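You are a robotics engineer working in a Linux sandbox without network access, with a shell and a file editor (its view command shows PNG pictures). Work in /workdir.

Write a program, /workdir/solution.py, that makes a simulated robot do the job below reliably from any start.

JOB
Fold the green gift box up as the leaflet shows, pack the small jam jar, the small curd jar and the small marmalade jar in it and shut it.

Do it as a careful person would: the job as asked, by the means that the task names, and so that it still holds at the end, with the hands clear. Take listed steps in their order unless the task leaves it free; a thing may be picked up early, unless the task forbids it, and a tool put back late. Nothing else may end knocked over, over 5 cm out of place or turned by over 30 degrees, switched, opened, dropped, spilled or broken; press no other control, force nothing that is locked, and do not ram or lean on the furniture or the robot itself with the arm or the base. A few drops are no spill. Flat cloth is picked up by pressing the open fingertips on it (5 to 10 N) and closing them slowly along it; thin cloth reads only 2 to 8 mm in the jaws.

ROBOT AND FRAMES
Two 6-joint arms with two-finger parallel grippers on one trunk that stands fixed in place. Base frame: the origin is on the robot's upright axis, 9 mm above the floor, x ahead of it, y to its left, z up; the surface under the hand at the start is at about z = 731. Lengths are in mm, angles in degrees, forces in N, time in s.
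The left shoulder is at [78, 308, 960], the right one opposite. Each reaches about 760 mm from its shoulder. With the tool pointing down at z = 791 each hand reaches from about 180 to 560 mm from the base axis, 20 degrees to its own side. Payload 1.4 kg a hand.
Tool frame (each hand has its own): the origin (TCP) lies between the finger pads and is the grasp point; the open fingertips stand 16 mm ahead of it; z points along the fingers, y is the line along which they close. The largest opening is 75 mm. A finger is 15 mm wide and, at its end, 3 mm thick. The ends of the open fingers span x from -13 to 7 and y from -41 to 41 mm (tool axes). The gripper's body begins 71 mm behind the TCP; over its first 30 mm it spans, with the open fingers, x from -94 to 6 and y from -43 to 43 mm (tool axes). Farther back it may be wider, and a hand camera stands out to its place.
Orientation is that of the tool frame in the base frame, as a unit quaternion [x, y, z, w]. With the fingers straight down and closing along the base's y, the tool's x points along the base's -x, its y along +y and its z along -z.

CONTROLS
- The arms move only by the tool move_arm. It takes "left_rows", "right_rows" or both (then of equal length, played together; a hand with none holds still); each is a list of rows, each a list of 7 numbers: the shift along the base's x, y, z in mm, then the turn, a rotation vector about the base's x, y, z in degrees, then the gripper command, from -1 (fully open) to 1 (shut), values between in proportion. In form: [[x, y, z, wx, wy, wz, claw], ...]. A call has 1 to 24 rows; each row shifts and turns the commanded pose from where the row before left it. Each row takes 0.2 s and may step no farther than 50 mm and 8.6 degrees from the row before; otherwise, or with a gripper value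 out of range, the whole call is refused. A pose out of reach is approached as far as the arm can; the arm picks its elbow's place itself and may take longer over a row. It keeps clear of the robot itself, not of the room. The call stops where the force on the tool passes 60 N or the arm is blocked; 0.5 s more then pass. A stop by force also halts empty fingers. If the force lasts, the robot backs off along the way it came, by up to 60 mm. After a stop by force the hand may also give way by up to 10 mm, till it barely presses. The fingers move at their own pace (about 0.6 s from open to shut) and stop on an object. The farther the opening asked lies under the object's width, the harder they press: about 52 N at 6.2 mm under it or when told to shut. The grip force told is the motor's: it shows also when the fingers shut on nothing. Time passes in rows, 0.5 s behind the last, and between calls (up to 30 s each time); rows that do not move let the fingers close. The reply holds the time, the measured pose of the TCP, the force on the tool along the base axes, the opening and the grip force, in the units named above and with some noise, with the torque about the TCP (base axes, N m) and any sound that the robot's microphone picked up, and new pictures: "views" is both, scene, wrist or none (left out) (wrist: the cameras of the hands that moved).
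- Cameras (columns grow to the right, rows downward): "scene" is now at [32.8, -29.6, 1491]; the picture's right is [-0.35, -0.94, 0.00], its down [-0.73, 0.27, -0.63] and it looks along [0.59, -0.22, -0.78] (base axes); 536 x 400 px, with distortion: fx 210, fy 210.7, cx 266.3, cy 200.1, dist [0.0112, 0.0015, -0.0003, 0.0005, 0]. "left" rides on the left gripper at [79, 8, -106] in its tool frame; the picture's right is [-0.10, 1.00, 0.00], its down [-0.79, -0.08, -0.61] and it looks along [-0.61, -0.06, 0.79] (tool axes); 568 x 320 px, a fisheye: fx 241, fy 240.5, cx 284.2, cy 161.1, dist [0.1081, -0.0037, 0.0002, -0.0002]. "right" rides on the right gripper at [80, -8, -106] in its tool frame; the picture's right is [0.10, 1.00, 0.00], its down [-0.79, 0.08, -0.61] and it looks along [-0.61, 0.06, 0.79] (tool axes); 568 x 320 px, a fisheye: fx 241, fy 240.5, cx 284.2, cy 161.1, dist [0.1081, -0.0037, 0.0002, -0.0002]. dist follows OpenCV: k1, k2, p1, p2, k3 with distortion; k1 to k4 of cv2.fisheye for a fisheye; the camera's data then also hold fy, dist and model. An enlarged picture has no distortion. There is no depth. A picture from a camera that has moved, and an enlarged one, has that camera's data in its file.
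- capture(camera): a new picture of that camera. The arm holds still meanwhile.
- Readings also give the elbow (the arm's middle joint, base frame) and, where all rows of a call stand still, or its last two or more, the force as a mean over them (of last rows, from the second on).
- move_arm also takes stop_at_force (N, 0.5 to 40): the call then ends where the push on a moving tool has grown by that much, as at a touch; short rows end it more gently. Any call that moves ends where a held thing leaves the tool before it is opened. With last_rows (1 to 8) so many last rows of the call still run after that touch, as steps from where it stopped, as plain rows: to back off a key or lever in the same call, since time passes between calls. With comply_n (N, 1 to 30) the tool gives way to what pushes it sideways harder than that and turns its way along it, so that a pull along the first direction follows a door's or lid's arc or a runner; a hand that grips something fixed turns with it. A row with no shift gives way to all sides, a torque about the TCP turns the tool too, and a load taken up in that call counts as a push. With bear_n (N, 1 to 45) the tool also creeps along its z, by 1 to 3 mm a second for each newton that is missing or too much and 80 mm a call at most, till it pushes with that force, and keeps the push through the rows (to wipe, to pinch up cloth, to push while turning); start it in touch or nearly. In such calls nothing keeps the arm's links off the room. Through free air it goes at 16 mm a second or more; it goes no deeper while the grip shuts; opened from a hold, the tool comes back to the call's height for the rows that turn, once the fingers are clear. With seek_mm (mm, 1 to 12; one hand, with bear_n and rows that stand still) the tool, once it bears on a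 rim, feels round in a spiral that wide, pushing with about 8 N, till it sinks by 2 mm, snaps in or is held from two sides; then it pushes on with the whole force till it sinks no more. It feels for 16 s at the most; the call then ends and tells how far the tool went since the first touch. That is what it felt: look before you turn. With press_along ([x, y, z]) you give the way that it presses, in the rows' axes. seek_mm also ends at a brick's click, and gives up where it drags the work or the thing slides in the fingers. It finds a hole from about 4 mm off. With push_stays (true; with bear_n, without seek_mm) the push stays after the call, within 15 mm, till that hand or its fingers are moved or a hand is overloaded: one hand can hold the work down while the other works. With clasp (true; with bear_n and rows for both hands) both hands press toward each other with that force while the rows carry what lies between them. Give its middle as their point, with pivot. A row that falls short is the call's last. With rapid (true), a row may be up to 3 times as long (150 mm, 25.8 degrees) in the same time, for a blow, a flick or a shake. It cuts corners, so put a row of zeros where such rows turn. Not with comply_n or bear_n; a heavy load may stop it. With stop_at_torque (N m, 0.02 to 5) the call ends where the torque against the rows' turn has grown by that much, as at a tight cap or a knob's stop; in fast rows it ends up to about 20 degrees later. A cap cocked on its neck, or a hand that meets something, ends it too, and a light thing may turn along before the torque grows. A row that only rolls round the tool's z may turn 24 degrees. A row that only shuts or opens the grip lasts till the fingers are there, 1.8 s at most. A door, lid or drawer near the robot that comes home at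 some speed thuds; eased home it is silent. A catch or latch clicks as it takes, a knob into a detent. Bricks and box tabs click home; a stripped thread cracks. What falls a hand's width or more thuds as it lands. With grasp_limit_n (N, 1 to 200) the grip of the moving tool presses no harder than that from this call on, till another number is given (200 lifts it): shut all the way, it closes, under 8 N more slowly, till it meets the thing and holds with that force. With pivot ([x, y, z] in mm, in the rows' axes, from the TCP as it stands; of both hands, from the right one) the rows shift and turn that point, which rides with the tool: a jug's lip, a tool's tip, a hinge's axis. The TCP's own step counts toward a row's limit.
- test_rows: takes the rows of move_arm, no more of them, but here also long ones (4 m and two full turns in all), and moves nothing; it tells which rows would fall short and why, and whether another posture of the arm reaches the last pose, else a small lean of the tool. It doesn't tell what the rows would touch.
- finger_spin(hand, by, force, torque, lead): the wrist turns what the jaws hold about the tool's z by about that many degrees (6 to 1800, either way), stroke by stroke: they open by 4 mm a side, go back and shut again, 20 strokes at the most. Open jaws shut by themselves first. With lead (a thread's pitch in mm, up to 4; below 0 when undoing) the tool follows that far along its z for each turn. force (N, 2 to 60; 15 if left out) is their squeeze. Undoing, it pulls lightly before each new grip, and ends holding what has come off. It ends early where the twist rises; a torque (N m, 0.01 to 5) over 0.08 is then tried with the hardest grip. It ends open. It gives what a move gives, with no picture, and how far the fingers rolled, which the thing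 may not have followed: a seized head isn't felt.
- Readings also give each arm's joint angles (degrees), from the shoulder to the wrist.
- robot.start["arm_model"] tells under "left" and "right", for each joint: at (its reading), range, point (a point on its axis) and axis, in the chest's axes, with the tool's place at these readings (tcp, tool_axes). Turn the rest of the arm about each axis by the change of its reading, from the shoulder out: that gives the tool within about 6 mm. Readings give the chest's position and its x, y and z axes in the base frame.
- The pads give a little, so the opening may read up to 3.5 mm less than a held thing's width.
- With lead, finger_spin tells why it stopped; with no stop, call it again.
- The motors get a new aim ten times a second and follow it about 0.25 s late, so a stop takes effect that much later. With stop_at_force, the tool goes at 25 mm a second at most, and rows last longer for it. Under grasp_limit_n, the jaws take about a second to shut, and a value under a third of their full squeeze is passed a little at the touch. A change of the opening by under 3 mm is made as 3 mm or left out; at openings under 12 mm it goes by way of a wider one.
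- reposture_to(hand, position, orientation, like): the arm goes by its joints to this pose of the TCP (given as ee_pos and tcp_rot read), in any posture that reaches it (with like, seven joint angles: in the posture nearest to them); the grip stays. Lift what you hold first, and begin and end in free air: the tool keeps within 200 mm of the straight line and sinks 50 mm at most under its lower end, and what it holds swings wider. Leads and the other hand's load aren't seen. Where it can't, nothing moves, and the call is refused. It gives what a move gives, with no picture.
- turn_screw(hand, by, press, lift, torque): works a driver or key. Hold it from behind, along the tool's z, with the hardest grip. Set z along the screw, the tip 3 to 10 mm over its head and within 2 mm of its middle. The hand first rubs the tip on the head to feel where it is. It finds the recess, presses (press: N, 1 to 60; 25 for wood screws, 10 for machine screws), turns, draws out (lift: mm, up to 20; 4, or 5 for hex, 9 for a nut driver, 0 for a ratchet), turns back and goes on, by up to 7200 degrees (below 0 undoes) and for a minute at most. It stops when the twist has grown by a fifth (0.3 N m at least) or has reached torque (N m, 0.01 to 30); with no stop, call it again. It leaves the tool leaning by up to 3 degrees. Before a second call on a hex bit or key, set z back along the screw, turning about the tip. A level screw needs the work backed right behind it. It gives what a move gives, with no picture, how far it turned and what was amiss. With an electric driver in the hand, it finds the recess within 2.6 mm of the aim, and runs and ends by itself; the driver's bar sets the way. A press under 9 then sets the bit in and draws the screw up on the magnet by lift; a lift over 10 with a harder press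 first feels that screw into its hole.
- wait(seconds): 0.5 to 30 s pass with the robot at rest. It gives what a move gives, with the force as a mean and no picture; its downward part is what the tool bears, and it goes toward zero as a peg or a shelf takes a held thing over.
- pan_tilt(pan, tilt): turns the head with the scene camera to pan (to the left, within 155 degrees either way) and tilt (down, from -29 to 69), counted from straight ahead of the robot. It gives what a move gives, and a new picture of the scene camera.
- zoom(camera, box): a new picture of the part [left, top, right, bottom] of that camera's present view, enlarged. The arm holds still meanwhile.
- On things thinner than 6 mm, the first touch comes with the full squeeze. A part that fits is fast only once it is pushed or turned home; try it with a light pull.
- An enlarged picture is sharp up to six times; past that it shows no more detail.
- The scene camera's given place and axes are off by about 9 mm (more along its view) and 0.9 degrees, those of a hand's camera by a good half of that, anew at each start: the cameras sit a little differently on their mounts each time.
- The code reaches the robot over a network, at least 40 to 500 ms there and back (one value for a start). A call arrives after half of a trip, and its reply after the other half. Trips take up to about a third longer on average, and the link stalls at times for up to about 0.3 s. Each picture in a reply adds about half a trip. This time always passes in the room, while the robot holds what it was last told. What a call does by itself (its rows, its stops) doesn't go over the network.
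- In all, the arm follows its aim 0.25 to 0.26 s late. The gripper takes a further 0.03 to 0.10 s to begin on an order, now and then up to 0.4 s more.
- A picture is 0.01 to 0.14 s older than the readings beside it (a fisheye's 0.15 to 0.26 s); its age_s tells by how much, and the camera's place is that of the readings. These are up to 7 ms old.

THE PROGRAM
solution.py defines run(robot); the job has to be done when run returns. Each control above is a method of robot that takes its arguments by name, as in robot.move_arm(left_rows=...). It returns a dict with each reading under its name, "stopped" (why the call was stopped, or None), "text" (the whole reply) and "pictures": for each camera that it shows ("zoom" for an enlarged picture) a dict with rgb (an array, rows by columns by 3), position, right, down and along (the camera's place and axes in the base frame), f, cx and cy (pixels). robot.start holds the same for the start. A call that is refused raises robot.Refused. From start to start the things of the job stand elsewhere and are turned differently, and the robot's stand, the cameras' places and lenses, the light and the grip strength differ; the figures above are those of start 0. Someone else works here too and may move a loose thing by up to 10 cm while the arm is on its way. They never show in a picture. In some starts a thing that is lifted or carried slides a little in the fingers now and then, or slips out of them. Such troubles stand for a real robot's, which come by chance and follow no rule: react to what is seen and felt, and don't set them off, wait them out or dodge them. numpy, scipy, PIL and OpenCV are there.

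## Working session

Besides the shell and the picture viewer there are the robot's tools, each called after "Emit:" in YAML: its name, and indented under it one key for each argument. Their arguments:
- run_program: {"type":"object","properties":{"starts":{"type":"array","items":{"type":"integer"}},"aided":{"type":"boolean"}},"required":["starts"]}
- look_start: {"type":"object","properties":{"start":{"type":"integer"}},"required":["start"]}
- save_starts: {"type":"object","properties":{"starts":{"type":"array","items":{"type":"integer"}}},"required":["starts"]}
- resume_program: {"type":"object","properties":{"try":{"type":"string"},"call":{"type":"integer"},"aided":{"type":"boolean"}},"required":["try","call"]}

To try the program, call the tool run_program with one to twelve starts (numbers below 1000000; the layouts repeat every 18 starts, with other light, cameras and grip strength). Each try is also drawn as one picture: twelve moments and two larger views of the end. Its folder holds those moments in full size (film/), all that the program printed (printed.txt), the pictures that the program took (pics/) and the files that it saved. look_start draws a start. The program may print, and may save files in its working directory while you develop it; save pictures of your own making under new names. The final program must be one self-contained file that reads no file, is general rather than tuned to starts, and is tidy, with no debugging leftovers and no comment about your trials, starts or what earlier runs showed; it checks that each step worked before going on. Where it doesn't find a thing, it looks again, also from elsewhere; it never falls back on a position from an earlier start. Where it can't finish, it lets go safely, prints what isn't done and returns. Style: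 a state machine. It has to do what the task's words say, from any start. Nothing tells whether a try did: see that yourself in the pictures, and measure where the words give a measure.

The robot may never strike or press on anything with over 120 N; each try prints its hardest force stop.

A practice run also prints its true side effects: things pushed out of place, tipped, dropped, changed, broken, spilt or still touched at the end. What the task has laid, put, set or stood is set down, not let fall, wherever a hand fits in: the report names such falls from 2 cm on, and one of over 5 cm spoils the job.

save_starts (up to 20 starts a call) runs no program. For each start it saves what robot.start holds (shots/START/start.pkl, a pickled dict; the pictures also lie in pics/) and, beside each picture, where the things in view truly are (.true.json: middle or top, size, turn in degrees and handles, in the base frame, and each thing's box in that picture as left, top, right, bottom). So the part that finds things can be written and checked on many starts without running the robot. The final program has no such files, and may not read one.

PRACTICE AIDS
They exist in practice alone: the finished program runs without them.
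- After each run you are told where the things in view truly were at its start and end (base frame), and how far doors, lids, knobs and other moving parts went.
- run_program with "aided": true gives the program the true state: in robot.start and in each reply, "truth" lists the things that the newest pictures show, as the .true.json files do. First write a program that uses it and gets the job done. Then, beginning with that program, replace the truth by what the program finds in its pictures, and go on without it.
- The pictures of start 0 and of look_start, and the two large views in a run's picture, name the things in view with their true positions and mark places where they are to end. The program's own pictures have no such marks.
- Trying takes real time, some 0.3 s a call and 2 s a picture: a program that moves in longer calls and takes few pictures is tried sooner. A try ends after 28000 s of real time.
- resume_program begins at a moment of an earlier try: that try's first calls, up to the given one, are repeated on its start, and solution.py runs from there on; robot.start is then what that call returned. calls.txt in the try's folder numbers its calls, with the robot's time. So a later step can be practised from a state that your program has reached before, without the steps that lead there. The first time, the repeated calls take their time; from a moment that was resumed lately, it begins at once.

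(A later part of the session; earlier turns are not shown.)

```bash
cd /workdir && cat src/c_arm.py src/g_plan.py src/i_jars.py
```

```text
# ---------------------------------------------------------------- arms
# A hand's pose is the frame of its fingertips: the tool's axes, with the
# origin midway between the ends of the fingers.

TIP = frame((0.5, 0, 15.5))
FULL_OPENING = 75.0
HAND_CORNERS = [(x, side * y, z) for side in (-1, 1) for x, y, z in (
    (0, 41, 0), (-94, 44, -84), (0, 60, -70), (-138, 28, -130), (-138, 28, -205), (106, 23, -113))]
SHOULDER = {"left": vec(60, 300, 960), "right": vec(60, -300, 960)}
SHOULDER_OUT, UPPER_ARM, FOREARM, FOREARM_BEND, WRIST_LINK = 20.0, 264.0, 252.2, 13.76, 74.0
WRIST_TO_TIP = vec(44.0, 0, 166.0) + TIP[:3, 3]
LOWEST = vec(-140, -88, 2, -88, -88, -118)
HIGHEST = vec(140, 118, 175, 88, 88, 118)
STIFFNESS = np.radians(vec(80, 80, 80, 10, 10, 10))  # N m for each degree that a joint gives
FRICTION = vec(0.15, 0.33, 0.3, 0.25, 0.25, 0.2)  # degrees that a joint trails its aim


def joints_for(hand, pose):
    """Swing, shoulder, elbow, pitch, yaw and roll for a pose; None if it is too far."""
    axes = pose[:3, :3]
    wrist = pose[:3, 3] - axes @ WRIST_TO_TIP - SHOULDER[hand]
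    swing = math.degrees(math.atan2(wrist[1], wrist[0]))
    back = turn(-swing * Z)
    wrist, axes = back @ wrist, back @ axes
    pitch = math.degrees(math.atan2(axes[0, 2], axes[2, 2])) % 360
    yaw = math.degrees(math.asin(np.clip(-axes[1, 2], -1, 1)))
    rest = (turn(pitch * Y) @ turn(yaw * X)).T @ axes
    roll = math.degrees(math.atan2(rest[1, 0], rest[0, 0]))
    out, up = wrist[0] - SHOULDER_OUT - WRIST_LINK * sin(pitch), wrist[2] - WRIST_LINK * cos(pitch)
    straight = (out * out + up * up - UPPER_ARM ** 2 - FOREARM ** 2) / (2 * UPPER_ARM * FOREARM)
    if abs(straight) >= 1:
        return None
    bend = math.degrees(math.acos(straight))
    shoulder = math.degrees(math.atan2(out, up)
                            - math.atan2(FOREARM * sin(bend), UPPER_ARM + FOREARM * cos(bend)))
    elbow = bend + FOREARM_BEND
    return vec(swing, shoulder, elbow, pitch - shoulder - elbow, yaw, roll)


def link_frames(hand, q):
    """Frames at the six joints and, last, at the fingertips."""
    steps = ((SHOULDER[hand], Z), (SHOULDER_OUT * X, Y), (UPPER_ARM * Z, Y),
             (FOREARM * vec(-sin(FOREARM_BEND), 0, cos(FOREARM_BEND)), Y),
             (WRIST_LINK * Z, X), (0 * Z, Z))
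    frames = [np.eye(4)]
    for (shift, axis), angle in zip(steps, q):
        frames.append(frames[-1] @ frame(shift, turn(axis * angle)))
    return frames[1:] + [frames[-1] @ frame(WRIST_TO_TIP)]


def tip_levers(hand, q):
    """Torque on each joint for each N, and for each N m, at the fingertips (base axes)."""
    *links, tip = link_frames(hand, q)
    axes = np.array([link[:3, axis] for link, axis in zip(links, (2, 1, 1, 1, 0, 2))])
    return np.array([np.cross(axes, [tip[:3, 3] - link[:3, 3] for link in links]) / 1000, axes])


def joint_margin(hand, pose):
    """Degrees between the pose and the nearest end of a joint."""
    q = joints_for(hand, pose)
    if q is None:
        return -90.0
    return float(min((q - LOWEST).min(), (HIGHEST - q).min(), q[2] - FOREARM_BEND - 20))


def hand_pose(tip, toe, lean=(0, 0)):
    """Fingers down at tip, their slanted edge toward the heading toe (degrees).

    lean: degrees by which the wrist is then tipped toward x and toward y.
    """
    upright = turn(toe * Z) @ np.diag([-1.0, 1.0, -1.0])
    return frame(tip, turn((-lean[1], lean[0], 0)) @ upright)


def pointing(tip, wrist, camera):
    """Fingers at tip, with the wrist and the camera lying in the given directions from them."""
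    z = -unit(wrist)
    x = unit(camera - z * (camera @ z))
    return frame(tip, np.column_stack([x, np.cross(z, x), z]))


def trunk_gap(pose):
    """About how far a hand is from the robot's trunk."""
    x, _, z = carry(pose, (-20, 0, -103))
    height = (z - 850) / 100
    return x - 247 + 36.5 * height + 13 * max(height, -1.4) ** 2


def finger_edges(opening):
    """Points on the fingers' outline as the hand's camera sees it, and the directions there."""
    corners = np.array([(6.3, 21, -59.5), (6.3, 7.4, -27.1), (6.3, 2.7, -0.3), (6.3, 0, -0.3),
                        (-6.2, 0, -0.3), (-34.3, 1.35, -31.5)]) + (0, opening / 2 + 0.5, 0)
    spans = ((8, 0.03, 0.9), (8, 0.1, 0.92), (2, 0.4, 0.6), (3, 0.3, 0.8), (10, 0.1, 1.0))
    points, directions = [], []
    for side in (-1, 1):
        ends = corners * (1, side, 1)
        for a, b, (count, first, last) in zip(ends, ends[1:], spans):
            points += [a + (b - a) * t for t in np.linspace(first, last, count)]
            directions += [side * unit(b - a)] * count
    return np.array(points), np.array(directions)


def image_normals(picture, points, directions):
    pixels = picture.project(points)
    along = picture.project(points + 0.3 * directions) - pixels
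    along /= np.linalg.norm(along, axis=1, keepdims=True) + 1e-9
    return pixels, np.column_stack([-along[:, 1], along[:, 0]])


def calibrate_mount(picture, nominal, opening):
    """Where the camera truly sits on the hand, from the open fingers in its picture.

    Returns that frame and the share of the fingers' outline that fits it.
    """
    points, directions = finger_edges(opening)
    change = np.zeros(6)
    for reach in (20, 14, 9, 5, 3):
        view = inverse(nudged(nominal, change))
        pixels, normals = image_normals(picture, carry(view, points), directions @ view[:3, :3].T)
        offsets = np.arange(-reach, reach + 0.1, 0.5)
        light = picture.colours(pixels[:, None] + offsets[:, None] * normals[:, None]).max(-1)
        found, strength = steepest_rise(light, offsets, np.roll(light, 4, 1) < 95)
        seen = pixels + found[:, None] * normals

        def residuals(c):
            now = picture.project(carry(inverse(nudged(nominal, c)), points))
            return ((now - seen) * normals).sum(1)[strength > 25]

        change, _ = solve(residuals, change, vec(4, 4, 4, 0.3, 0.3, 0.3), reach / 6)
    return nudged(nominal, change), np.sum(abs(residuals(change)) < 0.6) / len(points)


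# ---------------------------------------------------------------- where to work

class Plan(NamedTuple):
    """The long walls are raised with the lid toward the right; then the box is turned to face the robot."""
    sideways: np.ndarray
    facing: np.ndarray


FLAT_CORNERS = np.concatenate(box_outlines({}))
# Points of the box frame that need the table under them, and the room that the hands need.
SIDEWAYS_SUPPORT = at_height(both_halves([(60, -150), (75, -50), (75, 50), (50, 300)]), 0)
FACING_SUPPORT = at_height(both_halves([(93, -65), (93, 50)]), 0)
SIDEWAYS_LANE = at_height([(30, -190), (30, 435), (-80, 435), (-110, -190)], 0)
SIDEWAYS_ROOM = at_height(both_halves([(80, -190), (235, -50), (235, 50), (110, 420)]), 0)
FACING_ROOM = at_height(both_halves([(120, -130), (345, -80), (345, 70), (295, 115), (120, 240)]), 0)


def offset(place, other):
    """Distance and turn from one place of the box to another."""
    return np.linalg.norm((other - place)[:2, 3]), abs(wrap(heading(other) - heading(place)))


def blank_path(table, first, last):
    """Places through which the flat blank can slide without touching the leaflet."""
    distance, angle = offset(first, last)
    path = [first]
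    for share in np.linspace(0, 1, math.ceil(max(distance / 25, angle / 6)) + 1)[1:]:
        place = between(first, last, share)
        while table.leaflet_gap(carry(place, FLAT_CORNERS)).min() < 12:
            place = shifted(place, *(-3 * table.frame[:3, 0]))
        path.append(place)
    return path


def make_plan(table, blank):
    def best_place(wish, support, room):
        def place(change):
            return frame((*(wish[:2] + change[:2]), blank[2, 3]), turn((wish[2] + change[2]) * Z))

        def cost(change):
            lacking = (max(0, -table.margin(carry(place(change), support)).min())
                       + max(0, -table.leaflet_gap(carry(place(change), room)).min()))
            return np.sum((change / (30, 25, 4)) ** 2) + 2 * lacking

        changes = itertools.product(range(-40, 91, 10), range(-45, 46, 15), range(-9, 10, 3))
        return place(min(map(np.array, changes), key=cost))

    return Plan(best_place(vec(395, 0, -175), SIDEWAYS_SUPPORT, SIDEWAYS_ROOM),
                best_place(vec(420, 0, -90), FACING_SUPPORT, FACING_ROOM))


def work_area(table, blank, plan):
    """The outline of all that the blank and the hands sweep."""
    points = [carry(place, FLAT_CORNERS) for place in blank_path(table, blank, plan.sideways)]
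    points += [carry(between(plan.sideways, plan.facing, share), FACING_ROOM * (0.75 + 0.25 * share))
               for share in (0, 0.5, 1)] + [carry(plan.sideways, SIDEWAYS_LANE)]
    return list(map(hull, points))


def hull(points):
    return cv2.convexHull(points[:, :2].astype(np.float32))


def gap_to(area, point):
    return -max(cv2.pointPolygonTest(part, (float(point[0]), float(point[1])), True) for part in area)


# ---------------------------------------------------------------- sliding the flat blank
# Two fingertips glide on the table in opposite corners of the blank's outline and take it along.
# A corner is given as the place where a finger lands and the place where it then sits.

FRONT_CORNER, BACK_CORNER = vec((152, -67), (142, -57)), vec((152, 67), (142, 57))
WING_CORNER, FLAP_CORNER = vec((130, 123), (106, 118)), vec((93, 219), (82, 211))
NOTCH = vec((0, -123), (0, -108))
CORNER_PAIRS = [(a * (side, 1), b * (-side, 1)) for side in (1, -1) for pair in (
    (FRONT_CORNER, BACK_CORNER), (FRONT_CORNER, WING_CORNER), (FRONT_CORNER, FLAP_CORNER),
    (WING_CORNER, WING_CORNER), (NOTCH, WING_CORNER), (NOTCH, FLAP_CORNER)) for a, b in (pair, pair[::-1])]


def gliding(hand, place, spot):
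    tip = carry(place, (*spot, 0))
    toe, reach = outward(hand, tip)
    lean = max(0, reach - 465) / 4.3 - np.clip((290 - tip[0]) / 1.7, 0, 40)
    return leaning(hand, tip + 6 * abs(sin(lean)) * Z, lean, -toe)


def can_glide(table, pair, first, last):
    """Whether the fingers get from place to place. One that is pushed ahead of its wrist would wedge."""
    tips = []
    for hand, (spot, _) in zip(HANDS, pair):
        pose = gliding(hand, last, spot)
        tips.append(pose[:3, 3])
        if (joint_margin(hand, pose) < 4 or pose[2, 2] > -cos(38) or pose[0, 3] < 245
                or table.margin(tips[-1]) < 20 or table.leaflet_gap(carry(pose, HAND_CORNERS)).min() < 10):
            return False
        levers = tip_levers(hand, joints_for(hand, pose))[0]
        sinking, step = (levers[:, 2] / STIFFNESS) @ levers, tips[-1] - carry(first, (*spot, 0))
        if sinking @ step > sinking[2] * (0.42 * np.linalg.norm(step) + 1):
            return False
    return tips[0][1] - tips[1][1] > 215


class Slide(NamedTuple):
    remaining: float
    corners: dict
    path: list


def remoteness(place, target):
    return math.hypot(*vec(*offset(place, target)) * (1, 4))


def possible_slides(table, blank, target):
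    """For the straight way, and for ways that pass nearer to the robot, the slide that gets farthest."""
    for detour in (0, 25, 60, 120):
        path, slides = blank_path(table, blank, shifted(target, -detour, 0, 0)), []
        for pair in CORNER_PAIRS:
            for count, (first, last) in enumerate(zip([blank] + path, path), 1):
                if table.margin(last[:3, 3]) < 60 or not can_glide(table, pair, first, last):
                    break
                slides.append(Slide(remoteness(last, target), dict(zip(HANDS, pair)), path[:count]))
        if slides:
            yield min(slides, key=lambda slide: slide.remaining)


def best_slide(table, blank, target):
    def prospect(slide):
        after = [following.remaining for following in possible_slides(table, slide.path[-1], target)]
        return min(after + [slide.remaining]) + 0.2 * slide.remaining

    slides = [slide for slide in possible_slides(table, blank, target)
              if slide.remaining < remoteness(blank, target) - 8]
    return min(slides, key=prospect, default=None)


def spanned_by(a, b):
    """The frame on the table midway between two points, with x along them."""
    return frame((*(a + b) / 2, 0), turn(math.degrees(math.atan2(*(b - a)[::-1])) * Z))


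def slide_blank(rig, corners, path):
    def pose(hand, place, seated):
        return inverse(rig.box) @ gliding(hand, place, corners[hand][seated])

    rig.travel({hand: Goal(up(pose(hand, rig.box, 0), 70), 0) for hand in HANDS})
    for hand in HANDS:
        rig.look(hand)
    require(offset(rig.box, path[0])[0] < 30, "the blank has moved")
    path[0] = rig.box
    rig.move({hand: [up(pose(hand, rig.box, 0), 12)] for hand in HANDS})
    rig.settle(*HANDS, tolerance=3)
    rig.move({hand: [Goal(pose(hand, rig.box, 0), push=-3 * Z)] for hand in HANDS}, speed=40)

    floor = {hand: -rig.lag(hand)[2] for hand in HANDS}

    def strokes(hand, places):
        poses = [rig.pose(hand)] + [pose(hand, place, 1) for place in places]
        for place, a, b in zip(places, poses, poses[1:]):
            way, inward = (b - a)[:3, 3] * (1, 1, 0), unit((b - pose(hand, place, 0))[:3, 3])
            way /= max(5, np.linalg.norm(way))
            down = 2.8 - 0.8 * (rig.box[0, :3] @ way)
            yield Goal(up(b, floor[hand]), push=down * (way - Z) + (1.0 * inward if places[1:] else 1.2 * way))

    for places in (path[:1], path[1:], path[-1:]):
        rig.move({hand: list(strokes(hand, places)) for hand in HANDS}, speed=80, rest=1)
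    place = (spanned_by(*(rig.pose(hand)[:2, 3] for hand in HANDS))
             @ inverse(spanned_by(*(corners[hand][1] for hand in HANDS))))
    rig.move({hand: [rig.pose(hand), up(rig.pose(hand), 15), up(rig.pose(hand), 80)] for hand in HANDS})
    rig.expect_box(10, 4, rig.box @ place)
    for hand in HANDS:
        rig.look(hand)


def place_blank(job):
    rig, target = job.rig, job.plan.sideways
    for _ in range(6):
        slide = remoteness(rig.box, target) > 22 and best_slide(job.table, rig.box, target)
        if not slide:
            break
        slide_blank(rig, slide.corners, slide.path)
    require(remoteness(rig.box, target) < 50, "the blank doesn't slide to its place")


# ---------------------------------------------------------------- jars

JAR_COUNT, JAR_GRIP = 3, 25
SLOTS = {"left": [(0, 9), (-49, -5), (49, -5)], "right": [(0, 9), (49, -5), (-49, -5)]}
PACKING_ROOM = at_height(both_halves([(130, -90), (170, 110), (110, 220)]), 0)


def hand_for(point):
    return "left" if point[1] > 0 else "right"


def in_box(rig, jar):
    return np.all(abs(carry(inverse(rig.box), jar.middle)[:2]) < (HALF_X, HALF_Y))


def jars_on_table(rig, table, count):
    """The middles of the jars that stand outside the box, seen from the head with the hands aside."""
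    rig.travel({hand: aside(rig, hand) for hand in HANDS})
    jars = []

    def add(picture, camera):
        return distinct(jars + [jar for jar in find_jars(picture, camera, rig.box[2, 3])
                                if table.margin(jar.middle) > 0 and jar.middle[0] < 850 and not in_box(rig, jar)])

    for along in np.linspace(table.ends[0], table.ends[1] - 500, 3):
        picture = rig.close_up(carry(table.frame, list(itertools.product((0, 520), (along, along + 500), rig.box[2:3, 3]))))
        jars = add(picture, rig.head_camera(picture))
    for hand in HANDS:
        if len(jars) < count:
            jars = add(rig.picture(hand), rig.hand_camera(hand))
    require(len(jars) >= count, "a jar isn't in view")
    return [jar.middle for jar in jars[:count]]


def grasp_comfort(table, hand, pose, others):
    """How far a hand that is round a jar stays from its limits, the leaflet and the other jars."""
    fingers = carry(pose, list(itertools.product((6, -25), (-42, 42), (0,))) + [(6, 0, -25), (-50, 0, -45)])
    gaps = [np.linalg.norm(fingers - other, axis=1).min() - 30 for other in others]
    corners = carry(pose, HAND_CORNERS)
    return min(comfort(hand, pose), comfort(hand, up(pose, 60)), table.leaflet_gap(corners).min() - 5,
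               corners[:, 2].min() - pose[2, 3] + JAR_HEIGHT / 2, *gaps)


def jar_grasp(table, hand, middle, others, destination):
    """The plainest grasp, in the base frame, that is comfortable here and at destination(grasp, middle)."""
    def merit(way):
        pose = leaning(hand, middle + 7 * Z, *way) @ frame((5, 0, 8))
        least = min(grasp_comfort(table, hand, end, others) for end in (pose, destination(pose, middle)))
        return 10 * min(least, 12) - abs(way[0] - 8) - abs(way[1]) / 6 - 150 * abs(pose[2, 1]), pose

    return max(map(merit, itertools.product(range(-45, 66, 5), range(-90, 91, 15))), key=lambda pair: pair[0])[1]


def take_jar(rig, table, hand, middle, others, destination):
    """Grips the jar that was seen at middle. Returns the hand's pose now and at the destination."""
    for _ in range(4):
        pose = jar_grasp(table, hand, middle, others, destination)
        rig.travel({hand: Goal(inverse(rig.box) @ up(pose, 60), FULL_OPENING)}, grasp_limit_n=200)
        jars = [jar for jar in find_jars(rig.picture(hand), rig.hand_camera(hand), rig.box[2, 3])
                if all(np.linalg.norm(jar.middle - other) > 30 for other in others) and not in_box(rig, jar)]
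        require(jars, "the jar has gone")
        before, middle = middle, min(jars, key=lambda jar: np.linalg.norm(jar.middle - middle)).middle
        require(np.linalg.norm(middle - before) < 130, "the jar has gone")
        if np.linalg.norm(middle - before) < 12:
            break
    pose = shifted(pose, *(middle - before))
    rig.go(hand, inverse(rig.box) @ up(pose, 35))
    rig.settle(hand, tolerance=2)
    rig.go(hand, inverse(rig.box) @ pose, speed=80)
    require(abs(rig.lag(hand)[2]) < 8, "the fingers have met something")
    rig.go(hand, Goal(inverse(rig.box) @ pose, 0), grasp_limit_n=JAR_GRIP, rest=5)
    require_jar(rig, hand)
    return inverse(rig.box) @ pose, inverse(rig.box) @ destination(pose, middle)


def require_jar(rig, hand):
    require(34 < rig.width(hand) < 48, f"the {hand} hand holds no jar")


def set_down(rig, hand, pose, clear):
    rig.go(hand, Goal(pose, push=-2 * Z), speed=50)
    require_jar(rig, hand)
    rig.go(hand, Goal(pose, 53), None, None, up(pose, clear), grasp_limit_n=200)


def parking_spot(table, room, middle, others):
    spots = at_height(GRID[::4, ::4].reshape(-1, 2), middle[2])
    spots = spots[(table.margin(spots) > 55) & (table.leaflet_gap(spots) > 70) & (spots[:, 0] > 300)]
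    spots = [spot for spot in spots if hand_for(spot) == hand_for(middle) and room(spot) > 10
             and all(np.linalg.norm(spot - other) > 100 for other in others)]
    require(spots, "there is no room for a jar")
    return min(spots, key=lambda spot: np.linalg.norm(spot - middle) - 10 * min(room(spot), 35))


def move_jar(rig, table, middle, spot, others):
    hand = hand_for(middle)

    def destination(grasp, middle):
        swing = outward(hand, spot)[0] - outward(hand, middle)[0]
        return about(spot, swing * Z) @ shifted(grasp, *(spot - middle))

    here, there = take_jar(rig, table, hand, middle, others, destination)
    crossing = any(np.linalg.norm(np.linspace(middle, spot, 20) - other, axis=1).min() < 80 for other in others)
    rig.go(hand, *[up(end, 60 if crossing else 22) for end in (here, there)])
    set_down(rig, hand, there, 60)


def park_jars(job, area, reach):
    """Stands the jars outside an area and within a reach of the shoulders. Returns their middles."""
    def room(middle):
        return min(reach - outward(hand_for(middle), middle)[1], gap_to(area, middle) - 30)

    for _ in range(3 * JAR_COUNT):
        jars = jars_on_table(job.rig, job.table, JAR_COUNT - len(job.filled))
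        middle, *others = sorted(jars, key=lambda middle: (room(middle) > 0, -abs(middle[1])))
        if room(middle) > 0:
            return jars
        move_jar(job.rig, job.table, middle, parking_spot(job.table, room, middle, others), others)
    raise Trouble("a jar is still in the way")


def clear_jars(job):
    park_jars(job, work_area(job.table, job.rig.box, job.plan), 630)


def pack_jar(job, middle, others):
    rig, hand = job.rig, hand_for(middle)
    side, slot = 1 if hand == "right" else -1, next(slot for slot in SLOTS[hand] if slot not in job.filled)

    def destination(grasp, middle):
        closing = math.degrees(math.atan2(grasp[1, 1], grasp[0, 1]))
        return rig.box @ frame((*slot, BOARD + JAR_HEIGHT / 2), turn((-90 * side - closing) * Z)) @ shifted(grasp, *-middle)

    here, inside = take_jar(rig, job.table, hand, middle, others, destination)
    halfway = frame((220 * side, -10, 115), between(here, inside, 0.6)[:3, :3])
    rig.go(hand, up(here, 60), halfway, up(inside, 85))
    require_jar(rig, hand)
    rig.look(hand)
    rig.go(hand, up(inside, 72))
    rig.settle(hand)
    set_down(rig, hand, inside, 90)
    job.filled.append(slot)
    rig.go(hand, beside(hand))


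def pack_jars(job):
    while len(job.filled) < JAR_COUNT:
        jars = park_jars(job, [hull(carry(job.rig.box, PACKING_ROOM))], 520)
        hands = [hand_for(middle) for middle in jars]
        middle, *others = sorted(jars, key=lambda middle: (-hands.count(hand_for(middle)), abs(middle[1])))
        pack_jar(job, middle, others)
```

```bash
cd /workdir && cat src/h_walls.py; cat dev/h.py dev/mk.sh dev/sm.sh dev/lg.sh
```

```text
# ---------------------------------------------------------------- leaflet step 2: front and back walls

FRONT_CREASE = vec(0, -HALF_Y, BOARD / 2)


def prise_up(rig, name, edge, squeeze):
    """Bends a flat panel up: one finger presses behind its crease while the other squeezes its free edge."""
    hand, span, gap = "right", 74, 5.5
    out, edge = np.sign(edge[1]) * Y, vec(*edge, 0)
    axis = np.cross(out, Z)

    def standing(lean):
        level = up(about(edge, lean * Y) @ hand_pose(edge + (gap - span / 2) * out, 180), 6 * sin(lean))
        return about(edge + gap * out, -2.4 * axis) @ level

    def goal(pose, inner, outer, opening):
        arm = pose[:3, 1] * np.sign(pose[:3, 1] @ out) * span / 2000
        return Goal(pose, opening, inner + outer, np.cross(arm, outer - inner))

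    def tipped(angle):
        return about(edge - (span - gap) * out + BOARD * Z, angle * axis) @ shifted(landed, *(-gap / 2 * out))

    landed = max(map(standing, range(0, 31, 3)), key=lambda pose: min(joint_margin(hand, rig.box @ pose), 20))
    holding = -29 * Z - 2 * out
    rig.travel({hand: Goal(backed(landed, 60), span), "left": aside(rig, "left")})
    rig.go(hand, up(landed, 12))
    rig.look(hand)
    rig.settle(hand, tolerance=2.5)
    rig.go(hand, goal(landed, -Z, -Z, span), speed=30)
    rig.go(hand, goal(landed, -20 * Z, -8 * Z, span), speed=100)
    rig.go(hand, goal(tipped(0), holding, -5 * Z, 0), grasp_limit_n=squeeze, rest=2)
    angle = 0
    while angle < 24 and rig.width(hand) > 57:
        angle += 8
        rig.go(hand, goal(tipped(angle), holding, 4 * Z, 0), speed=40)
    rig.go(hand, goal(tipped(angle), -10 * Z, 0 * Z, FULL_OPENING), rest=1)
    rig.go(hand, tipped(angle), backed(tipped(angle), 25), backed(landed, 80), grasp_limit_n=200)
    rig.folds[name] = 12
    rig.expect_box(8, 2)
    rig.look(hand, name, doubt=6)


def lift_edge(rig, name, edge):
    """Each stroke leaves the edge higher, and so gives the next one a better hold."""
    for squeeze in (10, 10, 14, 8):
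        if rig.folds[name] < 14:
            prise_up(rig, name, edge, squeeze)
    require_fold(rig, name, 11, 60)


def lift_edges(job):
    lift_edge(job.rig, "front", (30, -LID_Y))
    lift_edge(job.rig, "flap", (0, END_Y))


def pusher(tip, elevation, lean):
    """Fingers at tip whose wrist rises from the lid's side by elevation and leans toward the robot."""
    return pointing(tip, vec(sin(lean), cos(elevation) * cos(lean), sin(elevation) * cos(lean)), X)


def wall_stroke(side, x, steps, radius, drag=0.0):
    """Goals on the outside of the back (side 1) or front wall (-1); steps: wall angle, elevation, force."""
    goals = []
    for angle, elevation, force in steps:
        along, inward = vec(0, side * cos(angle), sin(angle)), vec(0, -side * sin(angle), cos(angle))
        tip = vec(x, side * HALF_Y, BOARD / 2) + radius * along - 4.2 * inward
        goals.append(Goal(pusher(tip, 90 - side * (90 - elevation), 10), 0,
                          force * inward + min(force, 12) * drag * along))
    return goals


def raise_front(job):
    """The wall is folded far over, since it springs back by nearly half."""
    rig, hand, other = job.rig, "right", "left"
    hold = pusher((-30, 31, 4), 61, 15)
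    over = wall_stroke(-1, -30, [(8, 45, 0), (25, 45, 1), (45, 45, 3), (65, 45, 4), (90, 45, 4.5),
                                       (115, 45, 5), (136, 55, 7), (146, 60, 19), (157, 63, 27)], 52)
    back = wall_stroke(-1, -30, [(148, 60, 8), (130, 50, 3), (105, 50, 1), (85, 45, 0), (65, 45, 0)], 52)
    rig.travel({hand: Goal(up(hold, 80), 0), other: Goal(shifted(over[0].pose, 0, -35, 70), 0)})
    press(rig, hand, hold, 22)
    rig.go(other, shifted(over[0].pose, 0, -30, 8))
    rig.look(other, "front", doubt=4)
    rig.go(other, shifted(over[0].pose, 0, -22, 0))
    rig.settle(other)
    rig.go(other, *over, speed=80, rest=2)
    rig.go(other, *back, shifted(back[-1].pose, 0, -40, 70), speed=100)
    before, ears = dict(rig.folds), [f"{side} front ear" for side in HANDS]
    rig.folds.update(dict.fromkeys(ears, -35), front=86)
    rig.look(other, "front", *ears, doubt=6, otherwise=[before])
    lift_off(rig, hand, 60)
    require_fold(rig, "front", 70, 105)


def raise_back(job):
    """A finger gets under the flap, lifts the lid till the wall's crease gives, and then folds the wall far over."""
    rig, hand, other = job.rig, "right", "left"

    def under_flap(back, lid, depth, elevation, force):
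        T = panel_frames({"back": back, "lid": lid, "flap": rig.folds["flap"]})["flap"]
        return Goal(pusher(carry(T, (0, END_Y - depth, -2.7)), elevation, 10), 0, force * T[:3, 2])

    hold, entry = pusher((0, -24, 4), 107, 18), pusher((0, END_Y - 12, 5), 38, 10)
    rig.travel({hand: Goal(shifted(entry, 0, 25, 70), 0), other: Goal(up(hold, 90), 0)})
    press(rig, other, hold, 22)
    rig.go(hand, shifted(entry, 0, 25, 10))
    rig.look(hand, "flap", doubt=4)
    rig.go(hand, shifted(entry, 0, 20, 0))
    rig.settle(hand)
    rig.go(hand, entry, *[under_flap(*step) for step in (
        (10, 7, 14, 32, 0.5), (20, 14, 22, 30, 0.7), (35, 18, 30, 30, 0.9), (55, 15, 32, 30, 1.1),
        (80, 12, 32, 35, 1.4))], speed=100)
    rig.folds.update(back=38, lid=2)
    rig.go(hand, *[under_flap(*step) for step in ((48, 25, 32, 30, 0.5), (33, 15, 30, 30, 0), (20, 8, 25, 30, 0))],
           pusher((0, 170, 25), 33, 10), speed=120)
    rig.go(hand, *wall_stroke(1, 0, [(25, 30, 0), (45, 30, 1), (65, 32, 2)], 58), speed=80)
    hold = rig.goal[other]
    for steps in ([(78, 32, 3), (90, 32, 4), (100, 33, 8), (112, 36, 11)], [(124, 41, 11), (136, 46, 12)],
                  [(146, 50, 21), (157, 53, 29)]):
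        counter = [hold._replace(push=hold.push + 0.4 * force * sin(angle) * Y) for angle, _, force in steps]
        rig.move({hand: wall_stroke(1, 0, steps, 59, 0.15), other: counter}, speed=70, rest=1)
    back = wall_stroke(1, 0, [(148, 52, 9), (130, 46, 3), (105, 38, 1), (85, 33, 0), (65, 30, 0)], 58)
    rig.move({hand: back, other: [hold]}, speed=100)
    rig.folds.update({f"{side} back ear": -35 for side in HANDS}, back=82, lid=-32)
    rig.go(hand, shifted(back[-1].pose, 0, 130, 30))
    lift_off(rig, other, 100)
    rig.look(other, "front", "back", "lid", "flap", doubt=8)
    require_fold(rig, "back", 62, 105)


def front_grip(hand, angle, x, lean):
    return about(FRONT_CREASE, (90 - angle) * X) @ sided(hand, hand_pose((x, -HALF_Y, 39.5), 180, (lean, 0)))


def holding_front(pose, down, torque):
    """Presses down through the front wall's crease, and the wall inward with a torque."""
    lever = (vec(pose[0, 3], *FRONT_CREASE[1:]) - pose[:3, 3]) / 1000
    return Goal(pose, None, -down * Z, np.cross(lever, -down * Z) - torque * X)


def pinch_front(rig, hand, x, lean):
    def pose():
        angle = rig.folds["front"]
        return shifted(front_grip(hand, 92, x, lean), 0, -55 * cos(angle) - 1.5, WALL * (sin(angle) - 1))

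    rig.go(hand, Goal(up(pose(), 95), 36), up(pose(), 45))
    rig.look(hand, "front")
    rig.go(hand, up(pose(), 35), pose(), speed=100)
    rig.go(hand, Goal(pose(), 0), grasp_limit_n=200, rest=2)
    require_card(rig, hand)


def turn_box(job):
    """Takes the box by its front wall and slides it round till it faces the robot."""
    rig, hand, other, target = job.rig, "right", "left", job.plan.facing
    over_lid = [waypoint(rig, hand, (0, 240, 230))] if rig.pose(hand)[1, 3] > 100 else []
    rig.travel({other: aside(rig, other)})
    rig.go(hand, *over_lid, waypoint(rig, hand, (30, 20, 240)))
    pinch_front(rig, hand, 30, 25)
    held, start = holding_front(up(front_grip(hand, 88, 30, 25), 3), 0, 0.04), rig.box
    rig.go(hand, *[held._replace(pose=inverse(start) @ between(start, target, share) @ held.pose)
                   for share in np.linspace(0, 1, 6)], speed=120)
    rig.settle(hand, tolerance=5)
    rig.expect_box(6, 3, target)
    rig.folds["front"] = 80
    let_go(rig, hand)
    rig.look(hand, "front", "back", "lid")
    distance, angle = offset(rig.box, target)
    require(distance < 25 and angle < 10, "the box hasn't come round")


# ---------------------------------------------------------------- leaflet step 3: ears

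def fold_ear(rig, hand, wall):
    name, front = f"{hand} {wall} ear", wall == "front"
    sagged = 78 if rig.folds[f"{OTHER[hand]} {wall} ear"] < -20 else 64 if front else 56

    def outside(angle, force=0.0, gap=5, reach=34, lift=0):
        leaning_wall = min(rig.folds[wall], np.interp(angle, (40, 140), (95, sagged)))
        T = panel_frames({wall: leaning_wall, f"right {wall} ear": angle})[f"right {wall} ear"]
        tip = carry(T, (EAR_X + reach, -76 if front else 76, -gap)) + lift * Z
        if front:
            pose = hand_pose(tip, 32, (np.interp(angle, (90, 150), (22, 12)), -12))
        else:
            pose = hand_pose(tip, np.interp(angle, (20, 70), (60, 32)), (np.interp(angle, (20, 70), (34, 20)), -22))
        return sided(hand, Goal(pose, 0, force * T[:3, 2]))

    def under_wing(angle, dx, dy, z=13):
        x, y, _ = carry(panel_frames({wall: rig.folds[wall], "right back ear": angle})["right back ear"], (137, 72, 0))
        return sided(hand, Goal(hand_pose((x + dx, y + dy, z), 88, (52, -15)), 0))

    angle = rig.folds[name]
    hooked = not front and angle < 25
    rig.go(hand, *((under_wing(angle, 45, -50, 70), under_wing(angle, 30, 10, 22)) if hooked else
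                   (outside(angle + 25, 0, 0, 85, 70), outside(angle, 0, 5, 75))))
    rig.look(hand, wall, name, doubt=6)
    angle, hook = rig.folds[name], []
    if hooked:
        rig.go(hand, under_wing(angle, 15, 22, 16), under_wing(angle, -18, 22))
        hook, angle = [under_wing(angle, -18, 10), under_wing(max(angle, 0), -18, 8, 15)], max(angle, 0) + 25
    else:
        rig.go(hand, outside(angle, 0, 18, 65), outside(angle, 0, 18))
    rig.settle(hand, tolerance=2.5)
    rig.go(hand, *hook, *[outside(a, np.interp(a, (-35, 5, 158), (0, 1, 3))) for a in np.linspace(angle, 158, 8)],
           speed=80, rest=1)
    rig.go(hand, outside(130, 1.3), outside(100), outside(70, 0, 8), outside(55, 0, 15, 45, 70), speed=110)
    before = dict(rig.folds)
    rig.folds.update({name: 85, wall: sagged + 2})
    rig.look(hand, wall, name, doubt=7, otherwise=[before])
    require_fold(rig, name, 74, 125)


def fold_ears(job):
    rig = job.rig
    for hand in ("right", "left"):
        other, walls = OTHER[hand], [wall for wall in ("front", "back") if rig.folds[f"{hand} {wall} ear"] < 74]
        if walls:
            rig.travel({hand: sided(hand, hand_pose((170, -60, 110), 60, (20, -10)))})
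            rig.travel({other: waypoint(rig, other, (-110 if hand == "right" else 110, -20, 150))})
            press(rig, other, sided(hand, hand_pose((-32, -3, 4), 90, (-17, -20))), 22)
            for wall in walls:
                fold_ear(rig, hand, wall)
            lift_off(rig, other, 110)


# ---------------------------------------------------------------- leaflet steps 4 and 5: side walls

def side_panels(hand):
    return [f"{hand} {name}" for name in ("outer", "top", "inner")]


def raise_side(rig, hand):
    """The other hand lifts the box by its front wall, so that a finger gets under the side wall.

    The front wall is left leaning, which keeps its ear off the rising side.
    """
    other = OTHER[hand]

    def low(x):
        return sided(hand, hand_pose((x, -25, 9), 90, (48, -15)))

    def under(angles, reach, force, dip, lean):
        T = panel_frames(dict(zip(side_panels("right"), angles)))["right inner"]
        pose = hand_pose(carry(T, (INNER_X + reach, -6, -3.5)), 90, lean)
        return sided(hand, Goal(pose, 0, -force * vec(cos(dip), 0, sin(dip))))

    rig.travel({hand: Goal(up(low(END_X + 25), 90), 0)})
    rig.go(hand, up(low(END_X + 25), 15))
    pinch_front(rig, other, 45, 22)
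    grip = front_grip(other, 80, 45, 22)
    rig.go(other, holding_front(grip, 2, 0.04), up(front_grip(other, 72, 45, 22), 30))
    rig.folds["front"] = 80
    rig.go(hand, low(END_X + 25), low(END_X - 16), speed=100)
    rig.go(other, holding_front(grip, 2, 0.04), holding_front(grip, 14, 0.04), speed=80)
    require_card(rig, other)
    rig.go(hand, *[under(*step) for step in (
        ((15, 5, 5), 45, 0.4, -65, (48, -15)), ((40, 8, 8), 42, 0.7, -35, (50, -15)),
        ((62, 8, 6), 40, 1, -10, (52, -20)), ((84, 10, 8), 40, 1.3, 10, (52, -25)))], speed=100)
    rig.go(hand, *[under((angle, 4, 3), 40, 0, 0, (52, -20)) for angle in (62, 45, 28)])
    before = dict(rig.folds)
    rig.folds.update(zip(side_panels(hand), (40, 3, 2)))
    rig.expect_box(5, 2)
    rig.look(hand, *side_panels(hand), otherwise=[before])
    rig.go(hand, up(low(END_X + 25), 50), up(low(END_X + 15), 125), beside(hand))
    require_fold(rig, f"{hand} outer", 25, 80)


def hold_back_ear(rig, hand):
    """Pulls the back wall upright by its ear and holds the box down by it."""
    name, upright = f"{hand} back ear", np.interp(rig.box[0, 3], (410, 470), (60, 42))

    def grip(wall, ear=90):
        T = panel_frames({"back": wall, "right back ear": ear})["right back ear"]
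        return sided(hand, hand_pose(carry(T, (EAR_X + 29, HALF_Y + 28, BOARD / 2)), 90, (0, upright - wall)))

    def held(wall, down):
        pose = grip(wall)
        return Goal(pose, None, -down * Z, X * (np.cross(HALF_Y * Y - pose[:3, 3], -down * Z)[0] / 1000 + 0.03))

    rig.go(hand, Goal(shifted(grip(rig.folds["back"], rig.folds[name]), 0, -20, 65), 32))
    rig.look(hand, "back", "front", name)
    pose = grip(rig.folds["back"], rig.folds[name])
    rig.go(hand, shifted(pose, 0, -15, 40), pose, speed=100)
    rig.settle(hand, tolerance=2)
    rig.go(hand, Goal(pose, 0), rest=2)
    require_card(rig, hand)
    rig.go(hand, *map(held, np.linspace(rig.folds["back"], 85, 4), (1, 4, 10, 20)), speed=80)
    rig.folds["back"] = 86
    rig.expect_box(5, 2)


def roll_side(rig, hand):
    """Rolls a raised side wall in between the open fingers, and slides its tab into the slot."""
    other = OTHER[hand]
    hold = rig.goal[other]

    def astride(x, z, lean, span, push=(0, 0), opening=None):
        """The outer fingertip is at (x, z)."""
        middle = vec(x - span / 2 * cos(lean), 4, z + span / 2 * sin(lean))
        pose = about(middle, lean * Y) @ hand_pose(middle, 90, (0, -22))
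        return sided(hand, Goal(pose, opening or span, vec(push[0], 0, push[1])))

    def work(steps, **options):
        goals = [astride(*step) for step in steps]
        rig.move({hand: goals, other: [hold._replace(push=hold.push - 0.6 * goal.push[0] * X) for goal in goals]},
                 **options)

    rig.travel({hand: astride(245, 110, 55, 45)})
    rig.go(hand, astride(240, 40, 62, 45), astride(200, 22, 62, 45))
    rig.look(hand, *side_panels(hand), "back", "front", doubt=4)
    work([(175, 25, 62, 45), (145, 40, 64, 56, (-1, 0)), (118, 46, 65, 60, (-1.7, -0.5)), (96, 43, 62, 57, (-3, -3)),
          (95, 40, 48, 47, (-2, -5.5)), (95, 46, 30, 35, (-1.2, -8)), (95, 42, 14, 31, (-1, -8)),
          (95, 28, 4, 30, (-1, -7)), (95, 12, -3, 32, (-1, -5))], speed=60, rest=2)
    work([(95, 13, -3, 22, (-1, -1)), (95, 14, -2, 10, (0, 0), 8)], rest=2)
    work([(95, 12, -3, 10, (6, -10), 8)], speed=60, rest=2)
    work([(103, 6, -5, 18, (6, -7))], speed=20, rest=2)
    work([(103, 8, -2, 20), (105, 10, 0, 30), (105, 90, 0, 30)], speed=100)
    rig.folds.update(zip(side_panels(hand), (90, 80, 100)))
    rig.expect_box(5, 2)
    rig.look(hand, *side_panels(hand), doubt=6, otherwise=[dict(zip(side_panels(hand), (50, 45, 60)))])
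    require_fold(rig, f"{hand} outer", 78, 102)
    let_go(rig, other)
    rig.go(other, beside(other))
    rim = sided(hand, hand_pose((85, 0, 66), 15, (0, -10)))
    rig.go(hand, Goal(up(rim, 25), 0), up(rim, 8))
    rig.look(hand)
    rig.settle(hand)
    rig.go(hand, Goal(rim, push=-2 * Z), Goal(rim, push=-15 * Z), speed=30, rest=1)
    lift_off(rig, hand, 60)
    rig.folds.update(zip(side_panels(hand), (90, 92, 88)))
    rig.folds.update({f"{hand} front ear": 90, f"{hand} back ear": 90}, front=89, back=89)


def raise_sides(job):
    rig = job.rig
    for hand in ("right", "left"):
        other = OTHER[hand]
        if rig.folds[f"{hand} outer"] < 25:
            raise_side(rig, hand)
            if hand == "left":
                rig.go(other, holding_front(front_grip(other, 92, 45, 22), 14, 0.07), speed=60, rest=1)
                rig.folds["front"] = 85
            let_go(rig, other)


def roll_left_side(job):
    hold_back_ear(job.rig, "right")
    roll_side(job.rig, "left")


def roll_right_side(job):
    rig = job.rig
    pinch_front(rig, "left", 45, 32)
    rig.go("left", holding_front(front_grip("left", 90, 45, 32), 14, 0.02), speed=80)
    roll_side(rig, "right")


import pickle, copy, os, sys, builtins, traceback, time
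np.set_printoptions(precision=1,suppress=True,linewidth=200)
LOG=open('log.txt','w')
def log(*a): builtins.print(*a,file=LOG,flush=True)
def print(*a): log('!!',*a);builtins.print(*a)
def tname(n): return n.replace('green gift box','').strip().replace('wall top','top').replace(' wall','').replace('lid wing','wing').replace('tuck ','')
SHORT=lambda n:''.join(w[0] for w in n.split()) if ' ' in n else n
TRACE={}
class Dev(Rig):
    def __init__(s,robot):
        s.n=0;s.T={};s.fresh={};Rig.__init__(s,robot);s.take(robot.start)
    def take(s,r):
        if r.get('truth'): s.fresh={tname(t['name']):t for t in r['truth']};s.T.update(s.fresh)
    def call(s,control,**a):
        s.n+=1;r=Rig.call(s,control,**a);s.take(r)
        odd=[l for l in r['text'].split('\n') if not l.startswith(('time_s','left_','right_','chest','head','left joints','right joints')) and control=='move_arm' and 'so far' not in l]
        odd+=[l for l in r['text'].split('\n') if any(w in l for w in ('click','sound','heard','thud')) and l not in odd]
        if odd or r.get('stopped'): log('  !',s.n,' | '.join(odd)[:160] or r.get('stopped'))
        return r
    def tr(s,cam='left'):
        s.call('capture',camera=cam);log('      >',s.n,s.state())
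    def force(s,h):
        q=joints_for(h,s.reading(h));return np.linalg.lstsq(tip_levers(h,q)[0]@s.box[:3,:3]/STIFFNESS[:,None],joints_for(h,s.aim[h])-q,rcond=None)[0]
    def who(s):
        f=sys._getframe(2)
        while f.f_code.co_name in('go','move','travel','settle','work'): f=f.f_back
        return f.f_code.co_name
    def move(s,paths,**a):
        try: Rig.move(s,paths,**a)
        finally: log(f'   {s.n} m {s.who()}',*[f"{h[0].upper()}{s.pose(h)[:3,3].round().astype(int)} lag{s.lag(h).round().astype(int)} F{s.force(h).round().astype(int)} w{s.width(h):.1f}" for h in paths if s.goal[h]])
        if s.who() in TRACE: s.tr(TRACE[s.who()])
    def state(s):
        b=s.T.get('')
        return '' if not b else f"box {b['centre'][0]:.0f} {b['centre'][1]:.0f} {b['yaw']:.0f}"+(f" t{b['tilt']} " if b.get('tilt') else ' ')+' '.join(f"{SHORT(k)}={t['now']:.0f}" for k,t in s.fresh.items() if abs(t.get('now',0))>1.5)
    def look(s,camera,*free,**a):
        k=len(LOOKS);who=s.who()
        try: f=Rig.look(s,camera,*free,**a)
        except Trouble: log(f'  {s.n} LOST {who} #{k}',[L['out'][2:4] for L in LOOKS[k:]],s.state());raise
        b=s.T.get('');e=f"err{s.box[:2,3]-b['centre'][:2]} {wrap(heading(s.box)-b['yaw']):.1f}" if b else f'{s.box[:2,3].round()} {heading(s.box):.0f}'
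        log(f'  {s.n} look {who} {camera[0]} #{k} {f.fitting}/{f.sought} {e}',*[f"{SHORT(k)}={s.folds[k]:.0f}"+(f"/{s.fresh[k]['now']:.0f}" if k in s.fresh else '') for k in s.folds if k in free or k in s.fresh and abs(s.fresh[k].get('now',0)-s.folds[k])>7])
        return f
LOOKS=[];_fit_box=fit_box
def fit_box(picture,camera,folds,free,prior):
    out=_fit_box(picture,camera,folds,free,prior)
    if not hasattr(picture,'small'): picture.small={**picture.__dict__,'rgb':np.clip(picture.rgb,0,255).astype(np.uint8)}
    LOOKS.append(dict(pic=picture.small,camera=camera,folds=dict(folds),free=list(free),prior=prior,out=tuple(out)));return out
def pack(job):
    d={k:v for k,v in job.rig.__dict__.items() if k not in('robot','reply')}
    d['estimate']=dict(d['estimate'].__dict__);d['overview']={**d['overview'].__dict__,'rgb':None};d['goal']={h:g and tuple(g) for h,g in d['goal'].items()}
    return copy.deepcopy((d,job.table and job.table.__dict__,job.plan and tuple(job.plan),job.filled))
def obj(C,d): o=C.__new__(C);o.__dict__.update(d);return o
def unpack(robot,S):
    d,t,p,f=S;r=obj(Dev,d);r.estimate=obj(Estimate,d['estimate']);r.overview=obj(Picture,d['overview']);r.goal={h:g and Goal(*g) for h,g in d['goal'].items()}
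    r.robot=robot;r.reply=robot.start;job=Job(r);job.table=obj(Table,t);job.plan=Plan(*p);job.filled=f;return job
def develop(robot,resume=None,until=None,most=99):
    if resume:
        name,S=pickle.load(open(f'/workdir/runs/{resume[0]}/states.pkl','rb'))[resume[1]];job,state=unpack(robot,S),State[name]
    else: job,state=Job(Dev(robot)),State.SURVEY
    states={};r=job.rig;t0=time.process_time();job.states=states
    try:
        while state and sum(job.failures.values())<most:
            states[r.n]=state.name,pack(job);log('STATE',r.n,state.name,r.state(),*[f"{k[6:9]}{[round(x) for x in t['centre']]}{t['tilt'] or ''}" for k,t in r.T.items() if 'jar' in k and state.name in('CLEAR','PLACE','PACK','WINGS')])
            if state.name=='CLEAR': log('  plan',*[f'{p[:2,3]} {heading(p):.0f}' for p in job.plan],'table',round(np.linalg.norm(job.table.frame[:3,3])),round(heading(job.table.frame)),np.round(job.table.ends),np.round(job.table.leaflet or 0))
            if state.name==until: break
            state=job.step(state)
    except Exception: print(traceback.format_exc()[-600:])
    finally:
        pickle.dump(states,open('states.pkl','wb'));pickle.dump(LOOKS,open('looks.pkl','wb'));log('END',r.n,state,r.state(),f'cpu {time.process_time()-t0:.0f}')
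    return job
#!/bin/bash
# mk.sh "args of develop"  |  mk.sh final
cd /workdir
if [ "$1" = final ]; then cat src/[a-k]_*.py > solution.py; else cat src/[a-k]_*.py dev/h.py $2 > solution.py; echo "def run(robot): develop(robot,$1)" >> solution.py; [ -n "$3" ] && cat $3 >> solution.py; fi; python3 -m py_compile solution.py
#!/bin/bash
# sm.sh RUN [v]
for d in /workdir/runs/$1*; do echo "== $(basename $d)"; if [ -n "$2" ]; then grep -E '^(STATE|!!|END|  !)|LOST' $d/log.txt; else grep -E '^(!!|END|  !)|LOST' $d/log.txt | grep -v 'heard: click'; fi | sed -E 's/ +/ /g; s/Trying to //' | cut -c1-170; done
#!/bin/bash
# lg.sh RUN FROMSTATE [n]
d=$(ls -d /workdir/runs/$1* | head -1); sed -n "/STATE.* $2 /,\$p" $d/log.txt | grep -v ' m release' | sed -E 's/\[ +/[/g; s/ +/ /g' | cut -c1-170 | head -${3:-60}
```

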